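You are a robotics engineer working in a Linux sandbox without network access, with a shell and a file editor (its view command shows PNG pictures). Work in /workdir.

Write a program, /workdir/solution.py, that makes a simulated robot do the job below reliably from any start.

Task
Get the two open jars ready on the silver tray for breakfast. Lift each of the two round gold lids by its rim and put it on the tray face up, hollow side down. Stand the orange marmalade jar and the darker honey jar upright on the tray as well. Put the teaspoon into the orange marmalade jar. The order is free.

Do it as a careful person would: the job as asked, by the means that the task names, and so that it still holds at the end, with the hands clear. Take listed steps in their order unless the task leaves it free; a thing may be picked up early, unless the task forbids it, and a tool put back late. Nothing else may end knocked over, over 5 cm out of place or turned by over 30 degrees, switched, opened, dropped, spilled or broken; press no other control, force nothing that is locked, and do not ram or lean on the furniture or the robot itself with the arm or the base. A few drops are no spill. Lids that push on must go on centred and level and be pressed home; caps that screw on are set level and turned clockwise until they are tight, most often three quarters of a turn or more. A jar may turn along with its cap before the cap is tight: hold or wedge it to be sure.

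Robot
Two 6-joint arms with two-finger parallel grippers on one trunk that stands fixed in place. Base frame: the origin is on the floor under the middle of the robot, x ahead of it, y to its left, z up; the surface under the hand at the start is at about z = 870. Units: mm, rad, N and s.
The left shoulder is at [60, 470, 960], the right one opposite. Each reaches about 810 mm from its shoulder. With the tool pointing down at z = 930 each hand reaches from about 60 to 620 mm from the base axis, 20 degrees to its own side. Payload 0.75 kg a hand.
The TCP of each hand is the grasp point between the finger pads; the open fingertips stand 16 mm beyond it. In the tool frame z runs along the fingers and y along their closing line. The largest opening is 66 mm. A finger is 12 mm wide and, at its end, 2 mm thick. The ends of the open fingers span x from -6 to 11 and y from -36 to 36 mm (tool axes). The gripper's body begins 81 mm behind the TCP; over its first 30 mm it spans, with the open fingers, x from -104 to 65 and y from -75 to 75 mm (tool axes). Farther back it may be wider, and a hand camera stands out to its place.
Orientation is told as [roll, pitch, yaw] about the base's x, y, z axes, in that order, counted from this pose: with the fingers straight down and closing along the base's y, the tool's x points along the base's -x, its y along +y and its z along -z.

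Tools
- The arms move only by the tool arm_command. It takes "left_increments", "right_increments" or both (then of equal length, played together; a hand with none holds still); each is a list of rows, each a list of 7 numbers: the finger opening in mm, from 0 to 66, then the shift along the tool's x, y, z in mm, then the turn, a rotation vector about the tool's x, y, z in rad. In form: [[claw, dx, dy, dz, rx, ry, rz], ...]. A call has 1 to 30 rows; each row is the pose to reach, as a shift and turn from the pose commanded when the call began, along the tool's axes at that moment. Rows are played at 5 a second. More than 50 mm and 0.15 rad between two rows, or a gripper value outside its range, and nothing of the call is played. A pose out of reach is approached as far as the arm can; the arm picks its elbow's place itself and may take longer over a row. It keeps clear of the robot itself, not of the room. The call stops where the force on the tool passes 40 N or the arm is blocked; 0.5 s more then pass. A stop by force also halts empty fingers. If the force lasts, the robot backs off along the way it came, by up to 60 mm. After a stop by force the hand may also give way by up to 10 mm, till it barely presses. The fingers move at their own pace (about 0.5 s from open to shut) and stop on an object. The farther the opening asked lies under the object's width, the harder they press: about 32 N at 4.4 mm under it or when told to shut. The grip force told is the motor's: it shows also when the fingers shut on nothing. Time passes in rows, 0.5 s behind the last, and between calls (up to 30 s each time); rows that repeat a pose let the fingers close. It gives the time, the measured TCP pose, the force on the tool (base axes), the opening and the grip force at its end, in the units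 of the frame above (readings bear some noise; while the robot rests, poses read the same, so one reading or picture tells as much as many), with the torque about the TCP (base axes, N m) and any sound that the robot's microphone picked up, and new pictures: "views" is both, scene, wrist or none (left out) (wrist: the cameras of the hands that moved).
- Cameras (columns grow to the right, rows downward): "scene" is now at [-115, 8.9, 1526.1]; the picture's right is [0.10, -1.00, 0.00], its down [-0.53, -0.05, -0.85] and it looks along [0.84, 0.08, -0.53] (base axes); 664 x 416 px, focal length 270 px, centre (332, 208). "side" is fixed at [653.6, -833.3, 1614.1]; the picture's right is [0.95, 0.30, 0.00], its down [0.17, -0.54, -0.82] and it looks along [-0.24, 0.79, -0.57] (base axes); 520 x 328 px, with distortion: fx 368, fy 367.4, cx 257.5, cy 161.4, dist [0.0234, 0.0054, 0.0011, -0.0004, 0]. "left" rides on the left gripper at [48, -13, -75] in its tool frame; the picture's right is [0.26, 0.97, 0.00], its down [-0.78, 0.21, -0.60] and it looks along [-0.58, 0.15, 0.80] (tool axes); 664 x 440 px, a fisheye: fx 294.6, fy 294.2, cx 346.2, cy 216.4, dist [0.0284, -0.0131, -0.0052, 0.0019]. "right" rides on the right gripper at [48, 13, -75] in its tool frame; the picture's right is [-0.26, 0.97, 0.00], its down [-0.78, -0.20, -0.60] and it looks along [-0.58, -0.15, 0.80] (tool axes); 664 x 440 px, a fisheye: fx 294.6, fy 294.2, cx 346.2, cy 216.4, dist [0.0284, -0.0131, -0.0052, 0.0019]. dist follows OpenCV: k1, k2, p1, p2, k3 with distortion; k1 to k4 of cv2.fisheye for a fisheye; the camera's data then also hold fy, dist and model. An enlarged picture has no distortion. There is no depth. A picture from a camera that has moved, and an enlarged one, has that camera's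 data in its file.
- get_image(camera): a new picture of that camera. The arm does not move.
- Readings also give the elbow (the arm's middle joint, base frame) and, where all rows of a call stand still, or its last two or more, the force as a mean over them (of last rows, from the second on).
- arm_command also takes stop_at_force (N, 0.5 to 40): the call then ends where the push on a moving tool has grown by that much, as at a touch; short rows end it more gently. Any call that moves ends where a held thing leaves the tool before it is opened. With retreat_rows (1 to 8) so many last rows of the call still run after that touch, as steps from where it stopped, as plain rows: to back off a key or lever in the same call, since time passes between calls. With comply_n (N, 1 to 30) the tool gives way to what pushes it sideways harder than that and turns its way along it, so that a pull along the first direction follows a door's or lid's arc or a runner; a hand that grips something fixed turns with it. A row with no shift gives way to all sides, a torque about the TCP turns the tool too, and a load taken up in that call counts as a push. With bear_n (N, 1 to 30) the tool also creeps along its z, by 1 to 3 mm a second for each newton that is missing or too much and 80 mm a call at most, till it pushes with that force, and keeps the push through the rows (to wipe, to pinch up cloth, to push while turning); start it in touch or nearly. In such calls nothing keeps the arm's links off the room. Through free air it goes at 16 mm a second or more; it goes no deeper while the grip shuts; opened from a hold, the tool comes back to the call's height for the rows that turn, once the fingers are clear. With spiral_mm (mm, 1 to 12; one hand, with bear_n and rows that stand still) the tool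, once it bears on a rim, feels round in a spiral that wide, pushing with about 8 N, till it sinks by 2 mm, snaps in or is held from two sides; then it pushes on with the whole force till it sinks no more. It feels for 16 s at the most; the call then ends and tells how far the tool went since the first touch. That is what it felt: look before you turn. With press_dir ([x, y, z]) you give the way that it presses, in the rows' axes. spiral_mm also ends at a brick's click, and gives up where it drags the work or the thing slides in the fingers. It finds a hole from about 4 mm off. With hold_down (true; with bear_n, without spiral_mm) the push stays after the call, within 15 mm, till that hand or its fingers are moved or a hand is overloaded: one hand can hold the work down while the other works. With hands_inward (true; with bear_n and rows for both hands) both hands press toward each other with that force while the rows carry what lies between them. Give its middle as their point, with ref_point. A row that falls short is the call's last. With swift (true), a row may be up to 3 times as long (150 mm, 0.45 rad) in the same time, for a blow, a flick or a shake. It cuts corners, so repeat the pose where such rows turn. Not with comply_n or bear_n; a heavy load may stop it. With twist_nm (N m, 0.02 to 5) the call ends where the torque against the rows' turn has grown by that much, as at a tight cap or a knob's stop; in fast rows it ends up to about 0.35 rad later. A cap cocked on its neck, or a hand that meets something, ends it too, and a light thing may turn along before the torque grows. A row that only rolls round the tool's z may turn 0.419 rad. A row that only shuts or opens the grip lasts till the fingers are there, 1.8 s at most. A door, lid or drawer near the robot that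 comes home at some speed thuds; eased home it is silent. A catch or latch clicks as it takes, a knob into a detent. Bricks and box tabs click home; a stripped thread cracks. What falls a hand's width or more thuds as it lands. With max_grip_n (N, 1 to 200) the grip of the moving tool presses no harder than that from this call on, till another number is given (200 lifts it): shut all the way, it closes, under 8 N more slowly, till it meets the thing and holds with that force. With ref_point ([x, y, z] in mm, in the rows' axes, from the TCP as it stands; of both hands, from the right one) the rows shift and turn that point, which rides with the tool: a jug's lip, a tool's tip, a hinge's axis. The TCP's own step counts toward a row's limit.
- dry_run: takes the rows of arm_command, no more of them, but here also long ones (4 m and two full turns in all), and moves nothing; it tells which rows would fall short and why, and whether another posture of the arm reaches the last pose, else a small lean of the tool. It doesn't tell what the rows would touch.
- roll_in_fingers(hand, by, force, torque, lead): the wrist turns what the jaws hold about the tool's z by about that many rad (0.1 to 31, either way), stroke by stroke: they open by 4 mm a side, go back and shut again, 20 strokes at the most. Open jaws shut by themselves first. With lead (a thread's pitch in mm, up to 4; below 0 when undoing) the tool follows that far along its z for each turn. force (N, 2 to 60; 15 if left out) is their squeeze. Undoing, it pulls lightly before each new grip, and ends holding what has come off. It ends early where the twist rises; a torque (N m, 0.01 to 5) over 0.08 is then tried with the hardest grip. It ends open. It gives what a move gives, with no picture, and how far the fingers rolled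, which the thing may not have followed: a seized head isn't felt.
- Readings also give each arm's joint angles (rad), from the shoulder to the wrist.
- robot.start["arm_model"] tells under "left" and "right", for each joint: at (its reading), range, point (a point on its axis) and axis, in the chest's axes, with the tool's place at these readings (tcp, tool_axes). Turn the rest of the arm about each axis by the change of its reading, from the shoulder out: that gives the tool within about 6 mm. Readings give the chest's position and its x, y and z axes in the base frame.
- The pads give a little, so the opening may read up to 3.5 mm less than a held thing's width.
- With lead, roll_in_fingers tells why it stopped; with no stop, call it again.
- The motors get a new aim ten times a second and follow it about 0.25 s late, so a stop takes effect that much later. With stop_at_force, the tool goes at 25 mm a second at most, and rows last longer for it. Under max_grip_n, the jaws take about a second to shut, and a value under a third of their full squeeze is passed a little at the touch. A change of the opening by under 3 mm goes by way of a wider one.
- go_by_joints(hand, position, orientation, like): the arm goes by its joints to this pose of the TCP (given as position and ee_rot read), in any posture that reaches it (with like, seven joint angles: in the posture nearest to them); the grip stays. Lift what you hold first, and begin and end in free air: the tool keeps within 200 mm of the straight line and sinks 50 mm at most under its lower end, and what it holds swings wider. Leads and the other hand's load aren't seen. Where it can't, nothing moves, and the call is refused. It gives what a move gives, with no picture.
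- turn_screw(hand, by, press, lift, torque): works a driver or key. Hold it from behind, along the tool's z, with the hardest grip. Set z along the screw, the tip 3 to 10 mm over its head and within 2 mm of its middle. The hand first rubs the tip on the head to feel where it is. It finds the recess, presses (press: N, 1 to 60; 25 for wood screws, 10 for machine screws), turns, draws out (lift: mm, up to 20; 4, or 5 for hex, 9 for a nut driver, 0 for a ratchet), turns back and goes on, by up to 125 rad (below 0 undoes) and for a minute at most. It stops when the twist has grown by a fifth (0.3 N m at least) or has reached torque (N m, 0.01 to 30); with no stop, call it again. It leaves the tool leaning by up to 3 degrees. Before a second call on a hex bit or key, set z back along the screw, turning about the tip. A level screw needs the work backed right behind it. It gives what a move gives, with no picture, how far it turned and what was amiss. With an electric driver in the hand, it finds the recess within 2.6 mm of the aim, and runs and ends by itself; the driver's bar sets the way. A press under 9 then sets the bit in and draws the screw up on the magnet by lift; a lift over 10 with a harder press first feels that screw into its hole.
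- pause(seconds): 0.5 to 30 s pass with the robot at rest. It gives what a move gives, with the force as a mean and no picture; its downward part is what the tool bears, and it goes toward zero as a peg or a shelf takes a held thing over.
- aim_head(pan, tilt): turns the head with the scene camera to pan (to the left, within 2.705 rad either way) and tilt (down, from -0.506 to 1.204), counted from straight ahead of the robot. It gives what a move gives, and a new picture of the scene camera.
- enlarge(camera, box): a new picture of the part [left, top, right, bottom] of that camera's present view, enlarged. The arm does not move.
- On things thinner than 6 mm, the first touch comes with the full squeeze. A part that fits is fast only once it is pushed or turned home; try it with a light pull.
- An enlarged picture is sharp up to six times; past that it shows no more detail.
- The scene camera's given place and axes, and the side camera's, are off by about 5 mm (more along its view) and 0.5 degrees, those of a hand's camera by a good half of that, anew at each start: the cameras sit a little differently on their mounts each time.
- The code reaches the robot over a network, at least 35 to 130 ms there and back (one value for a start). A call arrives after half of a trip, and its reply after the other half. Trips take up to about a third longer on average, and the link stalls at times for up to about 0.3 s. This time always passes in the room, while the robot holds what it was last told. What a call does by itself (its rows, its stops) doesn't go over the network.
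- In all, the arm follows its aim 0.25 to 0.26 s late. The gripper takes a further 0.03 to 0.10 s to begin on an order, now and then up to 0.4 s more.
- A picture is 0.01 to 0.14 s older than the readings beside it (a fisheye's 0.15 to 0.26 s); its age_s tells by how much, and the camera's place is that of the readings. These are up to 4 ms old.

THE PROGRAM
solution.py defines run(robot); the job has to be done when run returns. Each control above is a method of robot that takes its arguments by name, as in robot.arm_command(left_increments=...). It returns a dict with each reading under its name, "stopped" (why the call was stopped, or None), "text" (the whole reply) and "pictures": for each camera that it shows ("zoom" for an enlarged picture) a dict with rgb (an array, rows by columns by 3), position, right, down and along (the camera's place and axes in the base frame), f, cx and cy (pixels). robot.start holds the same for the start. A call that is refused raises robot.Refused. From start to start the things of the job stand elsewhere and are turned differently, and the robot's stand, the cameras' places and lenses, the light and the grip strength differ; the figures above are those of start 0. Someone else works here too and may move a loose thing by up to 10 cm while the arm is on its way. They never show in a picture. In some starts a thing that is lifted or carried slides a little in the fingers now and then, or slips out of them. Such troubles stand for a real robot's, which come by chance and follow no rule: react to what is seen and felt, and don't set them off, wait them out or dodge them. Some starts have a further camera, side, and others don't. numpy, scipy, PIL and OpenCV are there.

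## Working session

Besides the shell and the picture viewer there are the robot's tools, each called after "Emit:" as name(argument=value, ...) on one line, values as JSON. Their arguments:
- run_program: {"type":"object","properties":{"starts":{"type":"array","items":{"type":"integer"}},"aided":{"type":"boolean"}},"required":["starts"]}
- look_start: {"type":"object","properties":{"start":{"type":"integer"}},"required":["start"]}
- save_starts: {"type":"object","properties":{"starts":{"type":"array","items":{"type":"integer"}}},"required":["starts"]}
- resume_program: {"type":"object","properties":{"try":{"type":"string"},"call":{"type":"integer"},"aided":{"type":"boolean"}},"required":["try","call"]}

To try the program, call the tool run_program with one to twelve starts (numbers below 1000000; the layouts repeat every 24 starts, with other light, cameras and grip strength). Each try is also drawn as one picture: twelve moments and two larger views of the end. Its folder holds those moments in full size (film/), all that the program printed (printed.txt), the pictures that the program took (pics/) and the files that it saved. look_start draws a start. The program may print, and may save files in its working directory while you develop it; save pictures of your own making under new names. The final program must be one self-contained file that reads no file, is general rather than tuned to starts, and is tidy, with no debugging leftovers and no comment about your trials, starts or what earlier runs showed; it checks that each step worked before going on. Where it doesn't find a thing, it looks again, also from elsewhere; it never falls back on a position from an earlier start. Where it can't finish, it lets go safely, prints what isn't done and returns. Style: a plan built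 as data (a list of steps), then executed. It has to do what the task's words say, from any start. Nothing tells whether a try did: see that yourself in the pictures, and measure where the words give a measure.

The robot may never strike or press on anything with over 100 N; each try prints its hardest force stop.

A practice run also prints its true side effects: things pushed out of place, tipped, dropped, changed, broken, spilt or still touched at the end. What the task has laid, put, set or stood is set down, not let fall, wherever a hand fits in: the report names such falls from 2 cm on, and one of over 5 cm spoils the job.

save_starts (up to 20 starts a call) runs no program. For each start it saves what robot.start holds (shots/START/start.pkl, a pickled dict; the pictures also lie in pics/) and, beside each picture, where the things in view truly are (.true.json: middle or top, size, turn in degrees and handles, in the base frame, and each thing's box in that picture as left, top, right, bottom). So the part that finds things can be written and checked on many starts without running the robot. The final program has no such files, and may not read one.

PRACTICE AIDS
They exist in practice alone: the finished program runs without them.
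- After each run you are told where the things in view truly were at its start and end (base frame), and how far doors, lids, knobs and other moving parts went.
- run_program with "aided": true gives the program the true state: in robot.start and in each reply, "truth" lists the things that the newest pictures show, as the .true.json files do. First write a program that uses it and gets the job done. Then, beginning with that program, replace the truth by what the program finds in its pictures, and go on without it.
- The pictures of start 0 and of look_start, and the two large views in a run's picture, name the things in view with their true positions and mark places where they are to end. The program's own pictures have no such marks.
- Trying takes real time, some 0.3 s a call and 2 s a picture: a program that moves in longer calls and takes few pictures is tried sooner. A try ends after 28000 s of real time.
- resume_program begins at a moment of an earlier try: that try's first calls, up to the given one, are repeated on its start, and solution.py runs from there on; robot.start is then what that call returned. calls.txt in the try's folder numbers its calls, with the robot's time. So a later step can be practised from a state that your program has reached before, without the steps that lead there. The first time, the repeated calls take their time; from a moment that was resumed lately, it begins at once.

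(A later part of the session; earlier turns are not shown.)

```bash
cd /workdir && ls && ls src dev && wc -l src/*.py && cat src/a_head.py src/b_arm.py
```

```text
dev
pics
runs
shots
solution.py
src
start0
dev:
__pycache__
build.sh
col.py
collect.py
common.py
dips.py
ev1.py
ev10.py
ev11.py
ev12.py
ev13.py
ev14.py
ev15.py
ev16.py
ev17.py
ev18.py
ev19.py
ev2.py
ev20.py
ev21.py
ev22.py
ev23.py
ev24.py
ev25.py
ev26.py
ev27.py
ev28.py
ev29.py
ev3.py
ev30.py
ev4.py
ev5.py
ev6.out
ev6.py
ev6.time
ev7.py
ev8.py
ev9.py
exp_held.py
exp_slip.py
exp_slip2.py
exp_slip3.py
exp_views.py
fake.py
final.py
final.sh
fing.py
fingfit.py
grips.py
head0.py
id1.py
id2.py
id3.py
id4.py
jumps.py
kin.py
lay.py
list.py
log.py
m.png
m2.png
montage.py
o.txt
o0.txt
o1.txt
prof.py
round0.pkl
round1.pkl
scenes0.png
scenes1.png
sh.py
sh2.py
slides.py
slips.py
solution_021.py
solution_024.py
solution_keep.py
sp.py
spoonfeat.pkl
spoontest.py
src_039
src_046
sub.py
sum.py
sysid.py
t1.py
t2.py
t3.py
t4.py
t5.py
t6.py
t8.py
tray0.pkl
tray1.pkl
tray2.pkl
tray3.pkl
vis.py

src:
a_head.py
b_arm.py
c_view.py
d_shapes.py
e_find.py
f_plan.py
g_hand.py
h_do.py
  116 src/a_head.py
  233 src/b_arm.py
  133 src/c_view.py
  161 src/d_shapes.py
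  188 src/e_find.py
  316 src/f_plan.py
  107 src/g_hand.py
  229 src/h_do.py
 1483 total
"""Breakfast tray: two lids and two open jars go onto the tray, the teaspoon into the marmalade.

The head camera surveys the counter, a plan (a list of steps) is made from what it shows, and
the steps are carried out one by one. Each grasp is steered by the hand's own camera. After
each step the counter is surveyed again, and the plan is made anew if anything is amiss.
Units are mm and rad, in the base frame unless the tool frame is named.
"""
import contextlib
import copy
import itertools
import re
from dataclasses import dataclass, replace

import cv2
import numpy as np
from scipy.spatial.transform import Rotation

TABLE = 870.0
AHEAD, LEFT, UP = np.eye(3)
HANDS = ("left", "right")
OPEN, NARROW = 66.0, 24.0


class Trouble(Exception):
    """A step did not work out; the counter has to be looked at again."""


class Stopped(Trouble):
    """The robot broke off a move."""


# ---------------------------------------------------------------- geometry

def unit(v):
    return v / np.maximum(np.linalg.norm(v, axis=-1, keepdims=True), 1e-9)


def wrap(angle):
    return (angle + np.pi) % (2 * np.pi) - np.pi


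def turn(vector):
    return Rotation.from_rotvec(vector).as_matrix()


def turn_of(matrix):
    return Rotation.from_matrix(matrix).as_rotvec()


def about_y(angle):
    c, s = np.cos(angle), np.sin(angle)
    return np.array([[c, 0, s], [0, 1, 0], [-s, 0, c]])


def about_z(angle):
    c, s = np.cos(angle), np.sin(angle)
    return np.array([[c, -s, 0], [s, c, 0], [0, 0, 1]])


def heading(vector):
    return np.arctan2(vector[..., 1], vector[..., 0])


def level(angle):
    """The horizontal unit vector with that heading."""
    return np.stack([np.cos(angle), np.sin(angle), np.zeros_like(angle, float)], axis=-1)


def apart(a, b):
    """Horizontal distance."""
    return np.hypot(a[..., 0] - b[..., 0], a[..., 1] - b[..., 1])


@dataclass(frozen=True, eq=False)
class Pose:
    at: np.ndarray
    axes: np.ndarray

    def place(self, points):
        """From this frame to the base frame."""
        return self.at + np.asarray(points, float) @ self.axes.T

    def local(self, points):
        """From the base frame to this frame."""
        return (np.asarray(points, float) - self.at) @ self.axes

    def times(self, inner):
        return Pose(self.place(inner.at), self.axes @ inner.axes)

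    def holding(self, outer):
        """The other pose as seen from this frame."""
        return Pose(self.local(outer.at), self.axes.T @ outer.axes)

    def inverse(self):
        return Pose(-self.at @ self.axes, self.axes.T)

    def shifted(self, by):
        return Pose(self.at + by, self.axes)

    def turned(self, vector, pivot):
        matrix = turn(vector)
        return Pose(pivot + matrix @ (self.at - pivot), matrix @ self.axes)

    def toward(self, other, part):
        rotation = turn(part * turn_of(other.axes @ self.axes.T))
        return Pose(self.at + part * (other.at - self.at), rotation @ self.axes)

    def gap(self, other):
        """Distance and angle to the other pose."""
        return np.linalg.norm(other.at - self.at), np.linalg.norm(turn_of(other.axes @ self.axes.T))


def upright(at, yaw=0.0):
    return Pose(np.array(at, float), about_z(yaw))


# ---------------------------------------------------------------- arm kinematics

FINGERS_DOWN = np.diag([-1.0, 1.0, -1.0])
SHOULDER = {"left": np.array([60.0, 470.0, 960.0]), "right": np.array([60.0, -470.0, 960.0])}
UPPER_ARM, UPPER_BEND = np.hypot(300.0, 60.0), np.arctan2(60.0, 300.0)
FOREARM, HAND_LENGTH = 300.0, 200.0
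WRIST = -HAND_LENGTH * UP
# The wrist is told by its sideways bend, its bend in the arm's plane and its twist.
JOINT_LOW = np.array([-3.054, -1.815, UPPER_BEND + 0.05, -1.5, -1.832, -3.054])
JOINT_HIGH = np.array([3.054, 1.221, 3.106, 1.5, 2.199, 3.054])


def tool_axes(yaw, pitch, twist=0.0):
    """Fingers leaning by pitch from straight down toward the heading yaw; untwisted, they close level."""
    return about_z(yaw) @ about_y(-pitch) @ FINGERS_DOWN @ about_z(twist)


def bearing(hand, point):
    return heading(point - SHOULDER[hand])


def within_reach(hand, pose):
    """The pose, drawn toward the shoulder if the arm would be stretched."""
    wrist = pose.place(WRIST) - SHOULDER[hand]
    excess = np.hypot(*wrist[:2]) - np.sqrt(585.0 ** 2 - wrist[2] ** 2)
    return pose.shifted(-max(excess, 0) * level(heading(wrist)))


def skeleton(hand, joints):
    """Elbow, wrist and tool pose at these joint angles."""
    swing = about_z(joints[0])
    elbow = SHOULDER[hand] + UPPER_ARM * (swing @ about_y(joints[1] + UPPER_BEND))[:, 2]
    forearm = swing @ about_y(joints[1] + joints[2])
    wrist = elbow + FOREARM * forearm[:, 2]
    axes = forearm @ turn([joints[3], joints[4], 0]) @ about_z(joints[5])
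    return elbow, wrist, Pose(wrist + HAND_LENGTH * axes[:, 2], axes)


def joints_for(hand, pose):
    """Joint angles for a tool pose, elbow up; stretched out if it is too far."""
    wrist = pose.place(WRIST) - SHOULDER[hand]
    bend = np.arccos(np.clip((wrist @ wrist - UPPER_ARM ** 2 - FOREARM ** 2) / (2 * UPPER_ARM * FOREARM), -1, 1))
    lean = np.arctan2(np.hypot(wrist[0], wrist[1]), wrist[2])
    shoulder = lean - np.arctan2(FOREARM * np.sin(bend), UPPER_ARM + FOREARM * np.cos(bend)) - UPPER_BEND
    swing, elbow = heading(wrist), bend + UPPER_BEND
    rest = (about_z(swing) @ about_y(shoulder + elbow)).T @ pose.axes
    wrist_bend = unit(np.cross(UP, rest[:, 2])) * np.arctan2(np.hypot(*rest[:2, 2]), rest[2, 2])
    return np.array([swing, shoulder, elbow, *wrist_bend[:2], heading((turn(-wrist_bend) @ rest)[:, 0])])


def levers(joints):
    """How far the upper arm, the forearm and the hand each reach out, in m."""
    return np.array([UPPER_ARM, FOREARM, HAND_LENGTH]) / 1000 * np.sin(np.cumsum(joints[[1, 2, 4]]) + [UPPER_BEND, 0, 0])


def lag(joints, way, load):
    """How far weight and friction keep the soft joints from their command; load counts in jars."""
    upper, fore, tool = levers(joints)
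    own = np.array([0, upper + 0.6 * fore + 0.2 * tool, fore + 0.33 * tool, 0, tool, 0])
    borne = np.array([0, upper + fore + tool, fore + tool, 0, tool, 0]) * load
    sag = own * [0, 68, 21, 0, 18, 0] + borne * [0, 23, 16, 0, 60, 0]
    friction = [2.8, 7.5, 3, 0, 4, 1.5] + own * [0, 31, 10, 0, 0, 0] + borne * [0, 8, 3, 0, 0, 0]
    return (sag - way * friction) / 1000


def playable(joints):
    """The joints within their ranges; a nearly straight wrist is kept in the arm's plane, or it would have to flip."""
    joints = np.clip(joints, JOINT_LOW, JOINT_HIGH)
    if abs(joints[3]) < 0.06:
        bend = max(abs(joints[4]), 0.015)
        joints[3:5] = np.clip(joints[3], -0.1 * bend, 0.1 * bend), np.copysign(bend, joints[4])
    return joints


def overtaxed(hand, pose):
    """Whether the shoulder is too weak to draw in a jar that is held there."""
    return levers(joints_for(hand, pose)) @ [1.15, 0.75, 0.35] > 0.492


def raised(hand, pose, height):
    """The pose that the elbow alone reaches at that height over this one."""
    joints = joints_for(hand, pose)
    slant = joints[1] + joints[2]
    outward = FOREARM * (np.sqrt(1 - (np.cos(slant) + height / FOREARM) ** 2) - np.sin(slant))
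    return pose.shifted(height * UP + outward * level(joints[0]))


def resting(hand, outward):
    """A pose high over the counter's front edge, with the arm swung outward by that angle."""
    return skeleton(hand, np.array([outward if hand == "left" else -outward, -0.28, 1.53, 0, 1.89, 0]))[2]


def eased(length):
    """Parts of a way of that many strides, starting and ending gently."""
    count = int(np.ceil(1.5 * max(length, 0.1)))
    parts = np.arange(1, count + 1) / count
    return parts * parts * (3 - 2 * parts)


def between(hand, start, goal, part):
    """That part of the way from one point to others, going round the shoulder."""
    shoulder = SHOULDER[hand]
    angle, radius, height = (first + part * (last - first) for first, last in (
        (bearing(hand, start), bearing(hand, goal)), (apart(start, shoulder), apart(goal, shoulder)),
        (start[2] - shoulder[2], goal[..., 2] - shoulder[2])))
    return shoulder + radius[..., None] * level(angle) + height[..., None] * UP


def glided(hand, start, goal, stride):
    """Poses along the way round the shoulder; the tool turns along with the arm's plane."""
    distance, angle = start.gap(goal)
    first, last = (Pose(pose.at, about_z(-bearing(hand, pose.at)) @ pose.axes) for pose in (start, goal))
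    ways = [(between(hand, start.at, goal.at, part), first.toward(last, part).axes)
            for part in eased(max(distance / stride, angle / 0.1))]
    return [Pose(at, about_z(bearing(hand, at)) @ axes) for at, axes in ways]


def swung(hand, start, goal, stride):
    """Poses along the way on which every joint turns evenly."""
    first, last = joints_for(hand, start), joints_for(hand, goal)
    distance, angle = start.gap(goal)
    length = max(distance / stride, max(np.abs(last - first).max(), angle) / 0.12)
    return [skeleton(hand, first + part * (last - first))[2] for part in eased(length)]


class Arm:
    """Moves one hand by its readings and makes up for the lag of its joints."""

    LEAST_TURN = np.array([0.001, 0.002, 0.002, 0.0, 0.004, 0.003])

    def __init__(self, robot, hand):
        self.robot, self.hand = robot, hand
        self.note(robot.start)
        self.aim = self.pose
        self.opening, self.load = OPEN, 0.0

    def note(self, reply):
        hand = self.hand
        axes = Rotation.from_euler("xyz", reply[hand + "_ee_rot"]).as_matrix() @ FINGERS_DOWN
        self.pose = Pose(np.array(reply[hand + "_position"], float), axes)
        self.width = reply[hand + "_gripper_width"]
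        self.joints = joints_for(hand, self.pose)

    def play(self, aims):
        """Sends the aims as rows, as many calls as it takes."""
        dense, last = [], self.aim
        for aim in aims:
            distance, angle = last.gap(aim)
            count = int(max(distance / 48, angle / 0.145)) + 1
            dense += [last.toward(aim, (k + 1) / count) for k in range(count)]
            last = aim
        for first in range(0, len(dense), 30):
            part = dense[first:first + 30]
            steps = [self.aim.holding(aim) for aim in part]
            rows = [[float(v) for v in (self.opening, *s.at, *turn_of(s.axes))] for s in steps]
            self.end_move(self.robot.arm_command(**{self.hand + "_increments": rows}), part)

    def end_move(self, reply, aims):
        """Keeps track of the pose that the robot takes as commanded, also where it broke off."""
        self.note(reply)
        aims = [self.aim, *aims]
        self.aim = aims[-1]
        short = re.search(r"out of reach.*?row (\d+).*?short by ([\d.]+) mm", reply["text"])
        if reply["stopped"]:
            self.aim = skeleton(self.hand, self.joints - lag(self.joints, 0, 0))[2]
            raise Stopped(f"the {self.hand} arm was stopped: {reply['stopped']}")
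        if short:
            before, missed = aims[int(short[1]) - 1:][:2]
            self.aim = missed.toward(before, min(float(short[2]) / (missed.gap(before)[0] + 1e-3), 1))
            raise Stopped(f"the {self.hand} arm fell short of its goal")

    def follow(self, poses):
        """Goes through the poses, each joint led by its lag."""
        reached, way, aims = self.joints, np.zeros(6), []
        for pose in poses:
            wanted = joints_for(self.hand, pose)
            moves = (np.abs(wanted - reached) > self.LEAST_TURN) | (np.sign(wanted - reached) == way)
            way = np.where(moves, np.sign(wanted - reached), way)
            reached = np.where(moves, wanted, reached)
            aims.append(skeleton(self.hand, playable(reached - lag(reached, way, self.load)))[2])
        self.play(aims + aims[-1:])

    def go(self, goal, stride=25.0):
        self.follow(glided(self.hand, self.pose, goal, stride))

    def swing(self, goal, stride=40.0):
        self.follow(swung(self.hand, self.pose, goal, stride))

    def rise(self, goal, stride):
        """Goes up or down to the goal; with a load to its height by the elbow alone, for the shoulder is weak."""
        if not self.load:
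            return self.go(goal, stride)
        start = Pose(self.pose.at, goal.axes)
        heights = eased(abs(goal.at[2] - start.at[2]) / stride) * (goal.at[2] - start.at[2])
        self.follow([raised(self.hand, start, height) for height in heights])

    def grip(self, opening):
        self.opening = opening
        self.play([self.aim] * 4)

    def touch_down(self, pose, leeway):
        """Sinks from that pose, by up to leeway, till the arm follows no further."""
        heights = [np.inf, self.pose.at[2]]
        for depth in np.arange(4.0, leeway + 1, 4.0):
            try:
                self.rise(pose.shifted(-depth * UP), 4.0)
            except Stopped:
                break
            heights.append(self.pose.at[2])
            if heights[-3] - heights[-1] < 2.5:
                break
        else:
            raise Trouble(f"the {self.hand} hand felt nothing under it")
        LOG('  touch', np.array(heights[1:]) - pose.at[2])
        self.load = 0.0
        self.relax()

    def relax(self):
        """Aims at where the arm is, so that it neither presses nor springs when it lets go."""
        self.follow([self.pose])

    def park(self):
        """Goes out of the head's view, to a pose that is commanded outright."""
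        aim = resting(self.hand, 0.5)
        if self.aim.gap(aim)[0] < 0.01:
            return
        if self.pose.gap(aim)[0] > 60:
            self.swing(aim)
        orientation = Rotation.from_matrix(aim.axes @ FINGERS_DOWN).as_euler("xyz")
        self.end_move(self.robot.go_by_joints(hand=self.hand, position=aim.at.tolist(), orientation=orientation.tolist(),
                                              like=[-0.5, -0.28, 0, 1.53, 0, 1.89, 0]), [aim])
```

```bash
cd /workdir && cat src/c_view.py src/d_shapes.py
```

```text
# ---------------------------------------------------------------- pictures

class View:
    """A picture together with the camera that took it."""

    def __init__(self, picture, pose=None):
        self.rgb = picture["rgb"].astype(np.float32)
        self.size = np.array(self.rgb.shape[1::-1])
        self.focal = np.array([picture["f"], picture.get("fy", picture["f"])])
        self.middle = np.array([picture["cx"], picture["cy"]])
        self.model, self.dist = picture.get("model"), picture.get("dist")
        axes = np.stack([picture["right"], picture["down"], picture["along"]], axis=1)
        self.pose = pose or Pose(np.array(picture["position"], float), Rotation.from_matrix(axes).as_matrix())
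        self.usable = np.ones(self.rgb.shape[:2], np.float32)
        if self.model == "fisheye":
            self.usable = cv2.erode((self.rgb.max(axis=2) > 8).astype(np.float32), np.ones((5, 5)))

    def pixels(self, points):
        seen = self.pose.local(points)
        off = np.maximum(np.hypot(seen[..., 0], seen[..., 1]), 1e-9)
        angle = np.minimum(np.arctan2(off, seen[..., 2]), 1.45)
        if self.model == "fisheye":
            radius = angle * np.polyval([*self.dist[::-1], 1.0], angle ** 2)
        else:
            radius = np.tan(angle)
            if self.model == "radial":
                radius = radius * np.polyval([*self.dist[1::-1], 1.0], np.minimum(radius, 1.5) ** 2)
        return self.middle + self.focal * seen[..., :2] * (radius / off)[..., None]

    def scale(self, point):
        """Pixels per mm at that point."""
        return self.focal[0] / np.linalg.norm(point - self.pose.at)

    def shows(self, point, margin=0):
        pixel = self.pixels(point)
        return bool(np.all(pixel >= margin) and np.all(pixel < self.size - margin))


def sample(image, pixels):
    """Values at pixels (rows x columns x 2); zero outside the picture."""
    return cv2.remap(image, pixels.astype(np.float32), None, cv2.INTER_LINEAR)


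def blurred(image, sigma):
    return cv2.GaussianBlur(image, (0, 0), sigma)


def slopes(image):
    return cv2.Sobel(image, cv2.CV_32F, 1, 0, scale=0.125), cv2.Sobel(image, cv2.CV_32F, 0, 1, scale=0.125)


def disc(radius):
    return cv2.getStructuringElement(cv2.MORPH_ELLIPSE, (2 * int(radius) + 1,) * 2)


def ramp(values, low, high):
    return np.clip((values - low) / (high - low), 0, 1).astype(np.float32)


def in_picture(view, points, outward):
    """Pixels of outline points and the outline's normals there."""
    pixels = view.pixels(points)
    return pixels, unit(view.pixels(points + 0.2 * outward) - pixels)


def seek(view, mask, outline, pose, shifts, blur):
    """Of the shifted poses, the one whose outline lies best on the mask's edge, with its score."""
    points, outward = outline(pose, view.pose.at)
    normals = in_picture(view, points, outward)[1]
    slope_x, slope_y = (s * view.usable for s in slopes(blurred(mask, blur)))
    pixels = view.pixels(points + shifts[:, None])
    fall = -(sample(slope_x, pixels) * normals[:, 0] + sample(slope_y, pixels) * normals[:, 1])
    scores = fall.mean(axis=1) * blur * 2.5
    return pose.shifted(shifts[scores.argmax()]), scores.max()


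def match(view, mask, pattern, poses, shifts):
    """Of the poses, each with all the shifts, the one whose pattern agrees best with the mask, with its score."""
    points, weights = pattern
    scores = np.array([sample(mask, view.pixels(pose.place(points) + shifts[:, None])) @ weights for pose in poses])
    which, shift = np.unravel_index(scores.argmax(), scores.shape)
    return poses[which].shifted(shifts[shift]), scores.max()


@dataclass
class Fit:
    pose: Pose
    support: float      # the part of the visible outline that lies on an edge
    visible: float      # the part of the outline that the picture shows


def fit(view, mask, outline, start, expected, pivot, spread, reach=6.0, swell=0.0):
    """Moves a rigid outline from start onto the mask's edge.

    spread holds the standard deviations of its shift and its turn about pivot from the expected
    pose; reach and swell (by how much the mask is wider than the thing) are in pixels.
    """
    pose, spread = start, np.maximum(np.asarray(spread, float), 1e-5)
    for width in (reach / 2, reach / 3, reach / 5, 0.9, 0.7):
        width = max(width, 0.7)
        points, outward = outline(pose, view.pose.at)
        pixels, normals = in_picture(view, points, outward)
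        motions = [np.broadcast_to(axis, points.shape) for axis in np.eye(3)]
        motions += [np.cross(axis, points - pivot) for axis in np.eye(3)]
        jacobian = np.stack([((view.pixels(points + 1e-3 * m) - pixels) * normals).sum(1) * 1e3 for m in motions], 1)
        offsets = np.arange(-np.ceil(3.5 * width), np.ceil(3.5 * width) + 0.1, 0.5)
        probes = pixels[:, None] + (offsets + swell)[:, None] * normals[:, None]
        usable = sample(view.usable, probes).min(axis=1) > 0.99
        fall = np.maximum(-np.gradient(sample(mask, probes), axis=1), 0) * usable[:, None]
        rotation = turn_of(pose.axes @ expected.axes.T)
        so_far = np.r_[pose.at - expected.turned(rotation, pivot).at, rotation]
        step, weight = np.zeros(6), np.zeros(len(points))
        for _ in range(6):
            near = fall * np.exp(-0.5 * ((offsets - (jacobian @ step)[:, None]) / width) ** 2)
            total = near.sum(axis=1) + 1e-6
            wanted, weight = near @ offsets / total, total / (total + 0.3)
            weighted = jacobian.T * weight * (30 / len(points) / width ** 2)
            step = np.linalg.solve(weighted @ jacobian + np.diag(spread ** -2), weighted @ wanted - so_far / spread ** 2)
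        pose = pose.turned(step[3:], pivot).shifted(step[:3])
    return Fit(pose, float((weight > 0.35).sum() / max(usable.sum(), 1)), float(usable.mean()))


def grid(*spans):
    """All shifts on a grid; each span is (direction, half length, step)."""
    lines = [np.outer(np.arange(-np.floor(half / step), np.floor(half / step) + 1) * step, way) for way, half, step in spans]
    return np.array([sum(parts) for parts in itertools.product(*lines)])


def curve_outline(points, tangents, eye):
    """Outline of a curve that runs anticlockwise round a thing as seen from eye."""
    return points, unit(np.cross(tangents, eye - points))


# ---------------------------------------------------------------- the shapes of things

def along(line, spacing):
    """Evenly spaced points on a polyline."""
    lengths = np.r_[0, np.cumsum(np.linalg.norm(np.diff(line, axis=0), axis=1))]
    places = np.arange(spacing / 2, lengths[-1], spacing)
    return np.stack([np.interp(places, lengths, column) for column in line.T], axis=1)


class Round:
    """A solid of revolution, given by (radius, height) from its foot to its top."""

    def __init__(self, profile):
        self.profile = np.array([(0, profile[0][1]), *profile, (0, profile[-1][1])], float)
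        self.radius, self.height = self.profile.max(axis=0)
        self.rings = np.vstack([along(self.profile[1:-1], 2.0), profile])
        core = grid((AHEAD, 0.6 * self.radius, 0.3 * self.radius), (LEFT, 0.6 * self.radius, 0.6 * self.radius))
        self.core = np.vstack([core + UP * part * self.height for part in (0.2, 0.45, 0.7)])

    def outline(self, pose, eye):
        seen_from = pose.local(eye)
        low, high = self.profile[:-1], self.profile[1:]
        outward, upward = (high - low)[:, 1], (low - high)[:, 0]
        facing = outward * low[:, 0] + upward * (low[:, 1] - seen_from[2])
        grazing = np.arccos(np.clip(facing / np.maximum(outward * np.hypot(*seen_from[:2]), 1e-6), -1, 1))
        path = np.vstack([np.linspace((*corner, a), (*corner, b), 16)
                          for corner, a, b in zip(high, grazing, grazing[1:])])
        radius, height, angle = path.T
        half = np.stack([radius * np.cos(angle), radius * np.sin(angle), height], axis=1)
        line = along(np.vstack([half, half[::-1] * [1, -1, 1]]), 2.0) @ about_z(heading(seen_from)).T
        rays = line - seen_from
        crossing = (self.rings[:, 1] - seen_from[2]) / np.where(np.abs(rays[:, 2:]) < 1e-3, 1e-3, rays[:, 2:])
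        off_axis = np.linalg.norm(seen_from[:2] + crossing[..., None] * rays[:, None, :2], axis=2)
        free = (off_axis > self.rings[:, 0] - 0.3).all(axis=1)
        tangents = np.roll(line, -1, axis=0) - np.roll(line, 1, axis=0)
        return curve_outline(pose.place(line[free]), tangents[free] @ pose.axes.T, eye)


def spoon_pattern():
    """Points on the teaspoon (weights above 0) and round it (below 0); x runs toward the bowl."""
    way, half, height = np.array([(-70, 3, 2), (-66, 4.7, 2), (-35, 4, 2), (-15, 3.3, 5), (5, 2.7, 9), (18, 2.6, 11),
                                  (28, 9.5, 10), (43, 14.5, 9), (58, 12.3, 10), (70, 2, 11)]).T
    x = np.arange(-68.0, 69.0, 4.0)
    half, z = np.interp(x, way, half), np.interp(x, way, height)
    on = np.vstack([np.stack([x, part * half, z], axis=1) for part in (-0.7, 0, 0.7)])
    beside = np.vstack([np.stack([x, side * (half + 6), z], axis=1) for side in (-1, 1)])
    beyond = np.array([(side * end, y, 6.5 + 4.5 * side) for side in (-1, 1) for end in (74, 77, 80) for y in (-3, 3)])
    off = np.vstack([beside, beyond])
    return np.vstack([on, off]), np.r_[np.full(len(on), 1 / len(on)), np.full(len(off), -1 / len(off))]


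def tray_pattern():
    """Points on the tray's rim (weights above 0) and to both sides of it (below 0)."""
    corners = np.array([(1, 1), (-1, 1), (-1, -1), (1, -1), (1, 1)])
    rims = [along(np.c_[corners * (TRAY_HALF - inset), np.full(5, 3)], 20.0) for inset in (0, 12, 38, -24)]
    weights = [np.full(len(rim), sign * 0.5 / len(rim)) for rim, sign in zip(rims, (1, 1, -1, -1))]
    return np.vstack(rims), np.concatenate(weights)


TRAY_HALF, TRAY_HEIGHT, TRAY_WALL, TRAY_FLOOR = np.array([195.0, 135.0]), 18.0, 17.0, 4.0
TRAY_PATTERN, SPOON_PATTERN = tray_pattern(), spoon_pattern()
NECK, BOWL, TIP = np.array([(20.0, 0, 9), (43, 0, 9), (70, 0, 11)])
CUP_SHAPE = Round([(27, 0), (39, 138)])
LID_SHAPE = Round([(28.9, 0), (28.9, 12), (28.3, 13.4), (27, 14)])
MARMALADE_SHAPE = Round([(31, 0), (34.5, 2), (36, 6), (36, 69), (34.5, 75), (28, 85), (29, 87), (27.4, 89.5),
                         (27.4, 95), (28, 97), (28, 100), (27, 103)])
HONEY_SHAPE = Round([(30, 0), (33.5, 2), (35, 6), (35, 62), (33.5, 68), (27, 78), (28.2, 80), (26.2, 82.5),
                     (26.2, 88), (26.8, 90), (26.8, 93), (26, 96)])


def finger_outline(opening):
    """The edges of the two fingertips as the hand's camera sees them."""
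    edge = np.array([(11.3, 7.6, 0), (8.3, 0, 16), (-2.0, 0, 16), (-10.5, 2.1, -10)]) + (0, opening / 2, 0)
    parts = np.linspace(0.15, 0.85, 10)[:, None]
    points = np.vstack([a + parts * (b - a) for a, b in zip(edge, edge[1:])])
    tangents = np.repeat(np.diff(edge, axis=0), len(parts), axis=0)
    points, tangents = np.vstack([points, points * [1, -1, 1]]), np.vstack([tangents, tangents * [-1, 1, -1]])
    return lambda pose, eye: curve_outline(pose.place(points), tangents @ pose.axes.T, eye)


# ---------------------------------------------------------------- telling things from the counter

def balanced(view, centre):
    """The picture with its colours divided by that of the counter around centre."""
    ring = grid(((1, 0, 0), 160, 10), ((0, 1, 0), 160, 10)) + (centre[0], centre[1], TABLE)
    colours = sample(view.rgb, view.pixels(ring)[None])[0]
    light = colours.mean(axis=1)
    plain = (light > 0.6 * np.percentile(light, 95)) & (np.ptp(colours, axis=1) < 0.4 * light)
    return view.rgb / (np.median(colours[plain], axis=0) if plain.any() else np.full(3, 140, np.float32))


def warmth(colours):
    """Near 0 for the counter and for steel, over 0.3 for gold, orange and red."""
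    return (colours[..., 0] - colours[..., 2]) / (colours[..., 0] + colours[..., 2] + 0.12)


def edginess(colours):
    """Relative change of colour from pixel to pixel."""
    smooth = blurred(colours, 0.6)
    slope_x, slope_y = slopes(smooth)
    return np.sqrt((slope_x ** 2 + slope_y ** 2).mean(axis=2)) / (0.5 + 0.5 * smooth.mean(axis=2))


def yellowness(colours):
    """Of a warm colour: 0 for red, 1 for yellow."""
    return (colours[..., 1] - colours[..., 2]) / np.maximum(colours[..., 0] - colours[..., 2], 0.02)


def tinged(colours):
    """Even under glare, a warm colour keeps a tinge."""
    return ramp(warmth(colours), 0.04, 0.1)


def gold(colours):
    return ramp(warmth(colours), 0.08, 0.32) * ramp(yellowness(colours), 0.45, 0.58)


def orange(colours):
    tint = ramp(-np.abs(yellowness(colours) - 0.35), -0.2, -0.13)
    return ramp(warmth(colours), 0.2, 0.35) * tint * ramp(colours[..., 0], 0.55, 0.75)


def amber(colours):
    return ramp(warmth(colours), 0.12, 0.25) * ramp(yellowness(colours), 0.55, 0.4) * ramp(colours[..., 0], 0.8, 0.6)


def scarlet(colours):
    return ramp(warmth(colours), 0.35, 0.55) * ramp(yellowness(colours), 0.22, 0.14)


def solid_mask(colours, gap):
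    """Whatever is coloured or has sharp edges, with gaps of that many pixels closed."""
    mask = np.maximum(ramp(warmth(colours), 0.1, 0.35), ramp(edginess(colours), 0.02, 0.07))
    return cv2.morphologyEx(mask, cv2.MORPH_CLOSE, disc(gap))


def steel_mask(colours):
    """Cutlery mirrors the room in sharp, colourless streaks."""
    streaks = np.maximum(ramp(edginess(colours), 0.03, 0.16), ramp(colours.mean(axis=2), 1.2, 1.5))
    return cv2.morphologyEx(streaks, cv2.MORPH_CLOSE, disc(2)) * ramp(-warmth(colours), -0.3, -0.15)


def changed(before, after, slack):
    """What the later view shows that the earlier one does not, give or take slack pixels."""
    old, new = blurred(before.rgb, 1.0), blurred(after.rgb, 1.0)
    old *= np.median((new + 1) / (old + 1), axis=(0, 1))
    excess = np.maximum(cv2.erode(old, disc(slack)) - new, new - cv2.dilate(old, disc(slack))).max(axis=2)
    return cv2.morphologyEx(ramp(excess / (old.mean(axis=2) + 30), 0.04, 0.15), cv2.MORPH_CLOSE, disc(slack + 1))


def finger_mask(view):
    grey = view.rgb.mean(axis=2)
    return ramp(-grey / np.percentile(grey[60:200, 220:460], 75), -0.95, -0.2)


def past_fingers(view):
    """The part of the picture that the fingers leave free."""
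    fingers = ramp(finger_mask(view), 0.6, 0.8) * ramp(-warmth(view.rgb / 255), -0.25, -0.15)
    return 1 - cv2.dilate(fingers, disc(2))
```

```bash
cd /workdir && cat src/e_find.py
```

```text
# ---------------------------------------------------------------- finding things

@dataclass(frozen=True, eq=False)
class Kind:
    """A kind of round thing: how it looks and how it is taken."""
    shape: Round
    colour: callable
    cover: float                # the least part of it that shows this colour
    glass: bool = False
    hold: tuple = (0.0, 0.0)    # the height at which it is gripped, and how far that lies beyond the TCP
    pitches: tuple = ()         # leans of the tool, in degrees, the best first
    approach: tuple = ()        # stations on the way in, as (back, up) from the grasp
    lift: float = 0.0           # how high it is carried


LID_WAYS = (9.5, 11.0), (25, 35, 12, 45), ((120, 180), (34, 72), (14, 32), (7, 17)), 36.0
JAR_WAYS = (45, 55, 65, 35, 75), ((150, 120), (100, 60), (55, 30), (33, 18)), 40.0
LID = Kind(LID_SHAPE, gold, 0.65, False, *LID_WAYS)
MARMALADE = Kind(MARMALADE_SHAPE, orange, 0.33, True, (99.0, 6.0), *JAR_WAYS)
HONEY = Kind(HONEY_SHAPE, amber, 0.28, True, (92.0, 6.0), *JAR_WAYS)
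CUP = Kind(CUP_SHAPE, scarlet, 0.7)

TRAY, MARMALADE_JAR, LIDS = "tray", "marmalade jar", ("first lid", "second lid")
SPOON, DIPPED_SPOON = "teaspoon", "teaspoon in the jar"
KINDS = {"cup": CUP, MARMALADE_JAR: MARMALADE, "honey jar": HONEY, **dict.fromkeys(LIDS, LID)}
TO_MOVE = tuple(name for name, kind in KINDS.items() if kind.pitches)
WORK_MIDDLE, WORK_HALF = np.array([600.0, 0.0, TABLE]), np.array([360.0, 780.0])


def silhouette(view, points, margin):
    """The part of the picture that these points span, widened by margin mm."""
    hull = cv2.convexHull(np.clip(view.pixels(points), -5000, 5000).round().astype(np.int32))
    region = cv2.fillConvexPoly(np.zeros(view.rgb.shape[:2], np.float32), hull, 1)
    return cv2.dilate(region, disc(margin * view.scale(points.mean(axis=0))))


def outline_mask(view, colours, kind, at):
    if kind.glass:
        return solid_mask(colours, np.clip(4 * view.scale(at), 2, 4))
    return cv2.morphologyEx(kind.colour(colours), cv2.MORPH_CLOSE, disc(np.clip(2 * view.scale(at), 1, 3)))


def find_round(view, colours, kind):
    """Where a thing of that kind stands, or None. What is hidden counts for less than its colour would."""
    core = kind.shape.core
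    tint = blurred(kind.colour(colours) * view.usable + 0.7 * kind.cover * (1 - view.usable), 0.8)
    places = grid((AHEAD, WORK_HALF[0], 8), (LEFT, WORK_HALF[1], 8))
    rough, cover = match(view, tint, (core, np.full(len(core), 1 / len(core))), [upright(WORK_MIDDLE)], places)
    DEBUG.append(round(float(cover),2))
    if cover < kind.cover:
        return None
    mask, toward = outline_mask(view, colours, kind, rough.at), level(heading(rough.at - view.pose.at))
    shifts = grid((toward, 12 + 0.45 * kind.shape.height, 3), (np.cross(UP, toward), 24, 3))
    pose = seek(view, mask, kind.shape.outline, rough, shifts, 1.5)[0]
    found = fit(view, mask, kind.shape.outline, pose, pose, pose.at, [8, 8, 0, 0, 0, 0], 4, 1.0 * kind.glass)
    DEBUG.append('/%.2f/%.1f'%(found.support,found.visible))
    if kind is CUP or (found.visible > 0.5 and found.support > 0.5):
        return found.pose
    colour_is_enough = kind.glass and cover > 0.5 and found.visible > 0.5 and view.model != "fisheye"
    return rough if colour_is_enough else None


def sweep(view, mask, pattern, cell, yaws):
    """Poses on the counter at which a flat pattern agrees with the mask, to within a cell, the best first."""
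    points, weights = pattern
    x, y = (np.arange(-half, half + 1, cell) for half in WORK_HALF + 100)
    places = WORK_MIDDLE + np.stack([*np.meshgrid(x, y, indexing="ij"), np.zeros((len(x), len(y)))], axis=2)
    layout = sample(mask, view.pixels(places + points[:, 2].mean() * UP))
    half = int(np.linalg.norm(points, axis=1).max() / cell) + 2
    best, best_yaw = np.full(layout.shape, -1.0), np.zeros(layout.shape)
    for yaw in yaws:
        kernel = np.zeros((2 * half + 1,) * 2, np.float32)
        np.add.at(kernel, tuple((half + (points @ about_z(yaw).T)[:, :2] / cell).round().astype(int).T), weights)
        scores = cv2.filter2D(layout, -1, kernel, borderType=cv2.BORDER_CONSTANT)
        best_yaw[scores > best] = yaw
        best = np.maximum(best, scores)
    while True:
        peak = np.unravel_index(best.argmax(), best.shape)
        yield upright(places[peak], best_yaw[peak])
        best[apart(places, places[peak]) < 80] = -1


def spun(pose, half, step):
    """The pose turned about its own upright by all angles on a grid."""
    return [pose.times(upright((0, 0, 0), angle)) for angle in np.arange(-half, half + step / 2, step)]


def find_tray(view, colours):
    edges = blurred(ramp(edginess(colours), 0.02, 0.08) * view.usable, max(3 * view.scale(WORK_MIDDLE), 0.7))
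    rough = next(sweep(view, edges, TRAY_PATTERN, 6, np.radians(np.arange(0, 180, 3))))
    pose, score = match(view, edges, TRAY_PATTERN, spun(rough, 0.04, 0.008), grid((AHEAD, 8, 2), (LEFT, 8, 2)))
    DEBUG.append(round(float(score),2))
    return pose if score > (0.38 if view.model == "fisheye" else 0.3) else None


def is_spoon(view, colours, steel, pose):
    """Unlike an edge, the teaspoon has a wide bowl and an end, and the same light surface all round it."""
    def values(image, points):
        return sample(image, view.pixels(pose.place(points))[None])[0]

    bowl = values(steel, BOWL + grid((AHEAD, 10, 5), (LEFT, 10, 5))).mean()
    goes_on = min(values(steel, (end, 0, 5) + grid((LEFT, 12, 2))).max() for end in (-88, 88))
    around = values(colours, SPOON_PATTERN[0][SPOON_PATTERN[1] < 0] * (1.08, 1.25, 1)).mean(axis=1)
    plain = (np.abs(around / max(np.median(around), 0.6) - 1) < 0.2).mean()
    DEBUG.append('%.2f/%.2f/%.2f'%(bowl,goes_on,plain))
    return bowl > 0.8 and goes_on < 0.72 and plain > 0.68


def spoons(view, mask, count):
    """That many poses, with their scores, at which the teaspoon might lie."""
    for rough in itertools.islice(sweep(view, mask, SPOON_PATTERN, 2.5, np.radians(np.arange(0, 360, 5))), count):
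        poses = spun(rough, 0.09, 0.03) + spun(rough.times(upright((0, 0, 0), np.pi)), 0.09, 0.03)
        yield match(view, mask, SPOON_PATTERN, poses, grid((AHEAD, 10, 2), (LEFT, 10, 2)))


def find_free_spoon(view, colours, tray):
    """The teaspoon, if it lies by itself where the counter is seen steeply enough."""
    steel = blurred(steel_mask(colours), 0.7)
    circle = view.pose.at + (view.pose.at[2] - TABLE) * (1.7 * level(np.arange(0, 6.3, 0.1)) - UP)
    steep = silhouette(view, np.clip(circle, WORK_MIDDLE - [*(WORK_HALF + 40), 0], WORK_MIDDLE + [*WORK_HALF, 0]), 0)
    if tray:
        corners = np.array([(1, 1, 0), (-1, 1, 0), (-1, -1, 0), (1, -1, 0)])
        outer, inner = (tray.place(corners * [*(TRAY_HALF - inset), 0] + 8 * UP) for inset in (-10, 26))
        steep *= 1 - silhouette(view, outer, 0) + silhouette(view, inner, 0)
    return next((pose for pose, score in spoons(view, steel * view.usable * steep, 8)
                 if score > 0.52 and is_spoon(view, colours, steel, pose)), None)


def find_fallen_spoon(view, colours, earlier):
    """The teaspoon wherever it lies, if it was not there in the earlier view."""
    pose, score = next(spoons(view, blurred(steel_mask(colours) * changed(earlier, view, 1), 0.7), 1))
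    DEBUG.append('F%.2f'%score)
    return pose if score > 0.38 else None


def handle_shows(view, earlier, jar):
    """Whether a thin stick stands out of the jar that was not there in the earlier view."""
    news, toward = changed(earlier, view, 1), level(heading(jar.at - view.pose.at))
    across, heights = np.cross(UP, toward), np.arange(-8.0, 9.0, 2.0)[:, None]
    middles = jar.at + 132 * UP + grid((across, 36, 1.5), (toward, 30, 5))
    sticks = np.vstack([middles[:, None] + heights * (UP + lean * across) for lean in np.arange(-0.5, 0.6, 0.1)])
    left, middle, right = (sample(news, view.pixels(sticks + side * across)) for side in (10, 0, -10))
    score = (middle - np.maximum(left, right)).mean(axis=1).max()
    DEBUG.append('H%.2f'%score)
    return score > 0.6


def search(view, before_dips):
    """The poses of the things that this view shows; before_dips are the head's views from before each dip."""
    colours, view, scene = balanced(view, WORK_MIDDLE), copy.copy(view), {}
    for name, kind in KINDS.items():
        scene[name] = find_round(view, colours, kind)
        if scene[name]:
            view.usable = view.usable * (1 - silhouette(view, kind.shape.outline(scene[name], view.pose.at)[0], 8))
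    scene[TRAY] = find_tray(view, colours)
    scene[SPOON] = find_free_spoon(view, colours, scene[TRAY])
    earlier = [other for other in before_dips if other.pose.gap(view.pose)[1] < 0.005]
    if earlier and not scene[SPOON]:
        if scene[MARMALADE_JAR] and handle_shows(view, earlier[-1], scene[MARMALADE_JAR]):
            scene[DIPPED_SPOON] = scene[MARMALADE_JAR]
        else:
            scene[SPOON] = find_fallen_spoon(view, colours, earlier[0])
    return {name: pose for name, pose in scene.items() if pose}


def alike(scene, other):
    """Whether the two scenes have the same things of the job in the same places."""
    names = (set(scene) | set(other)) & {TRAY, SPOON, *TO_MOVE}
    return all(name in scene and name in other and apart(scene[name].at, other[name].at) < 20 for name in names)


def named_like(seen, scene):
    """What was seen, with the two lids named as in the scene."""
    other = dict(zip(LIDS, LIDS[::-1]))
    swapped = {other.get(name, name): pose for name, pose in seen.items()}
    return max((seen, swapped), key=lambda one: sum(max(150 - apart(one[name].at, scene[name].at), 0)
                                                    for name in LIDS if name in one and name in scene))


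def completed(scene, seen):
    """The scene plus what only another view has shown, set right by the nearest thing that both have."""
    seen = named_like(seen, scene)
    shared = [name for name in seen if name in scene and apart(seen[name].at, scene[name].at) < 80]
    added = {}
    for name in set(seen) - set(scene):
        mark = min(shared, key=lambda other: apart(seen[other].at, seen[name].at), default=None)
        added[name] = seen[name].shifted(scene[mark].at - seen[mark].at) if mark else seen[name]
    return scene | added
```

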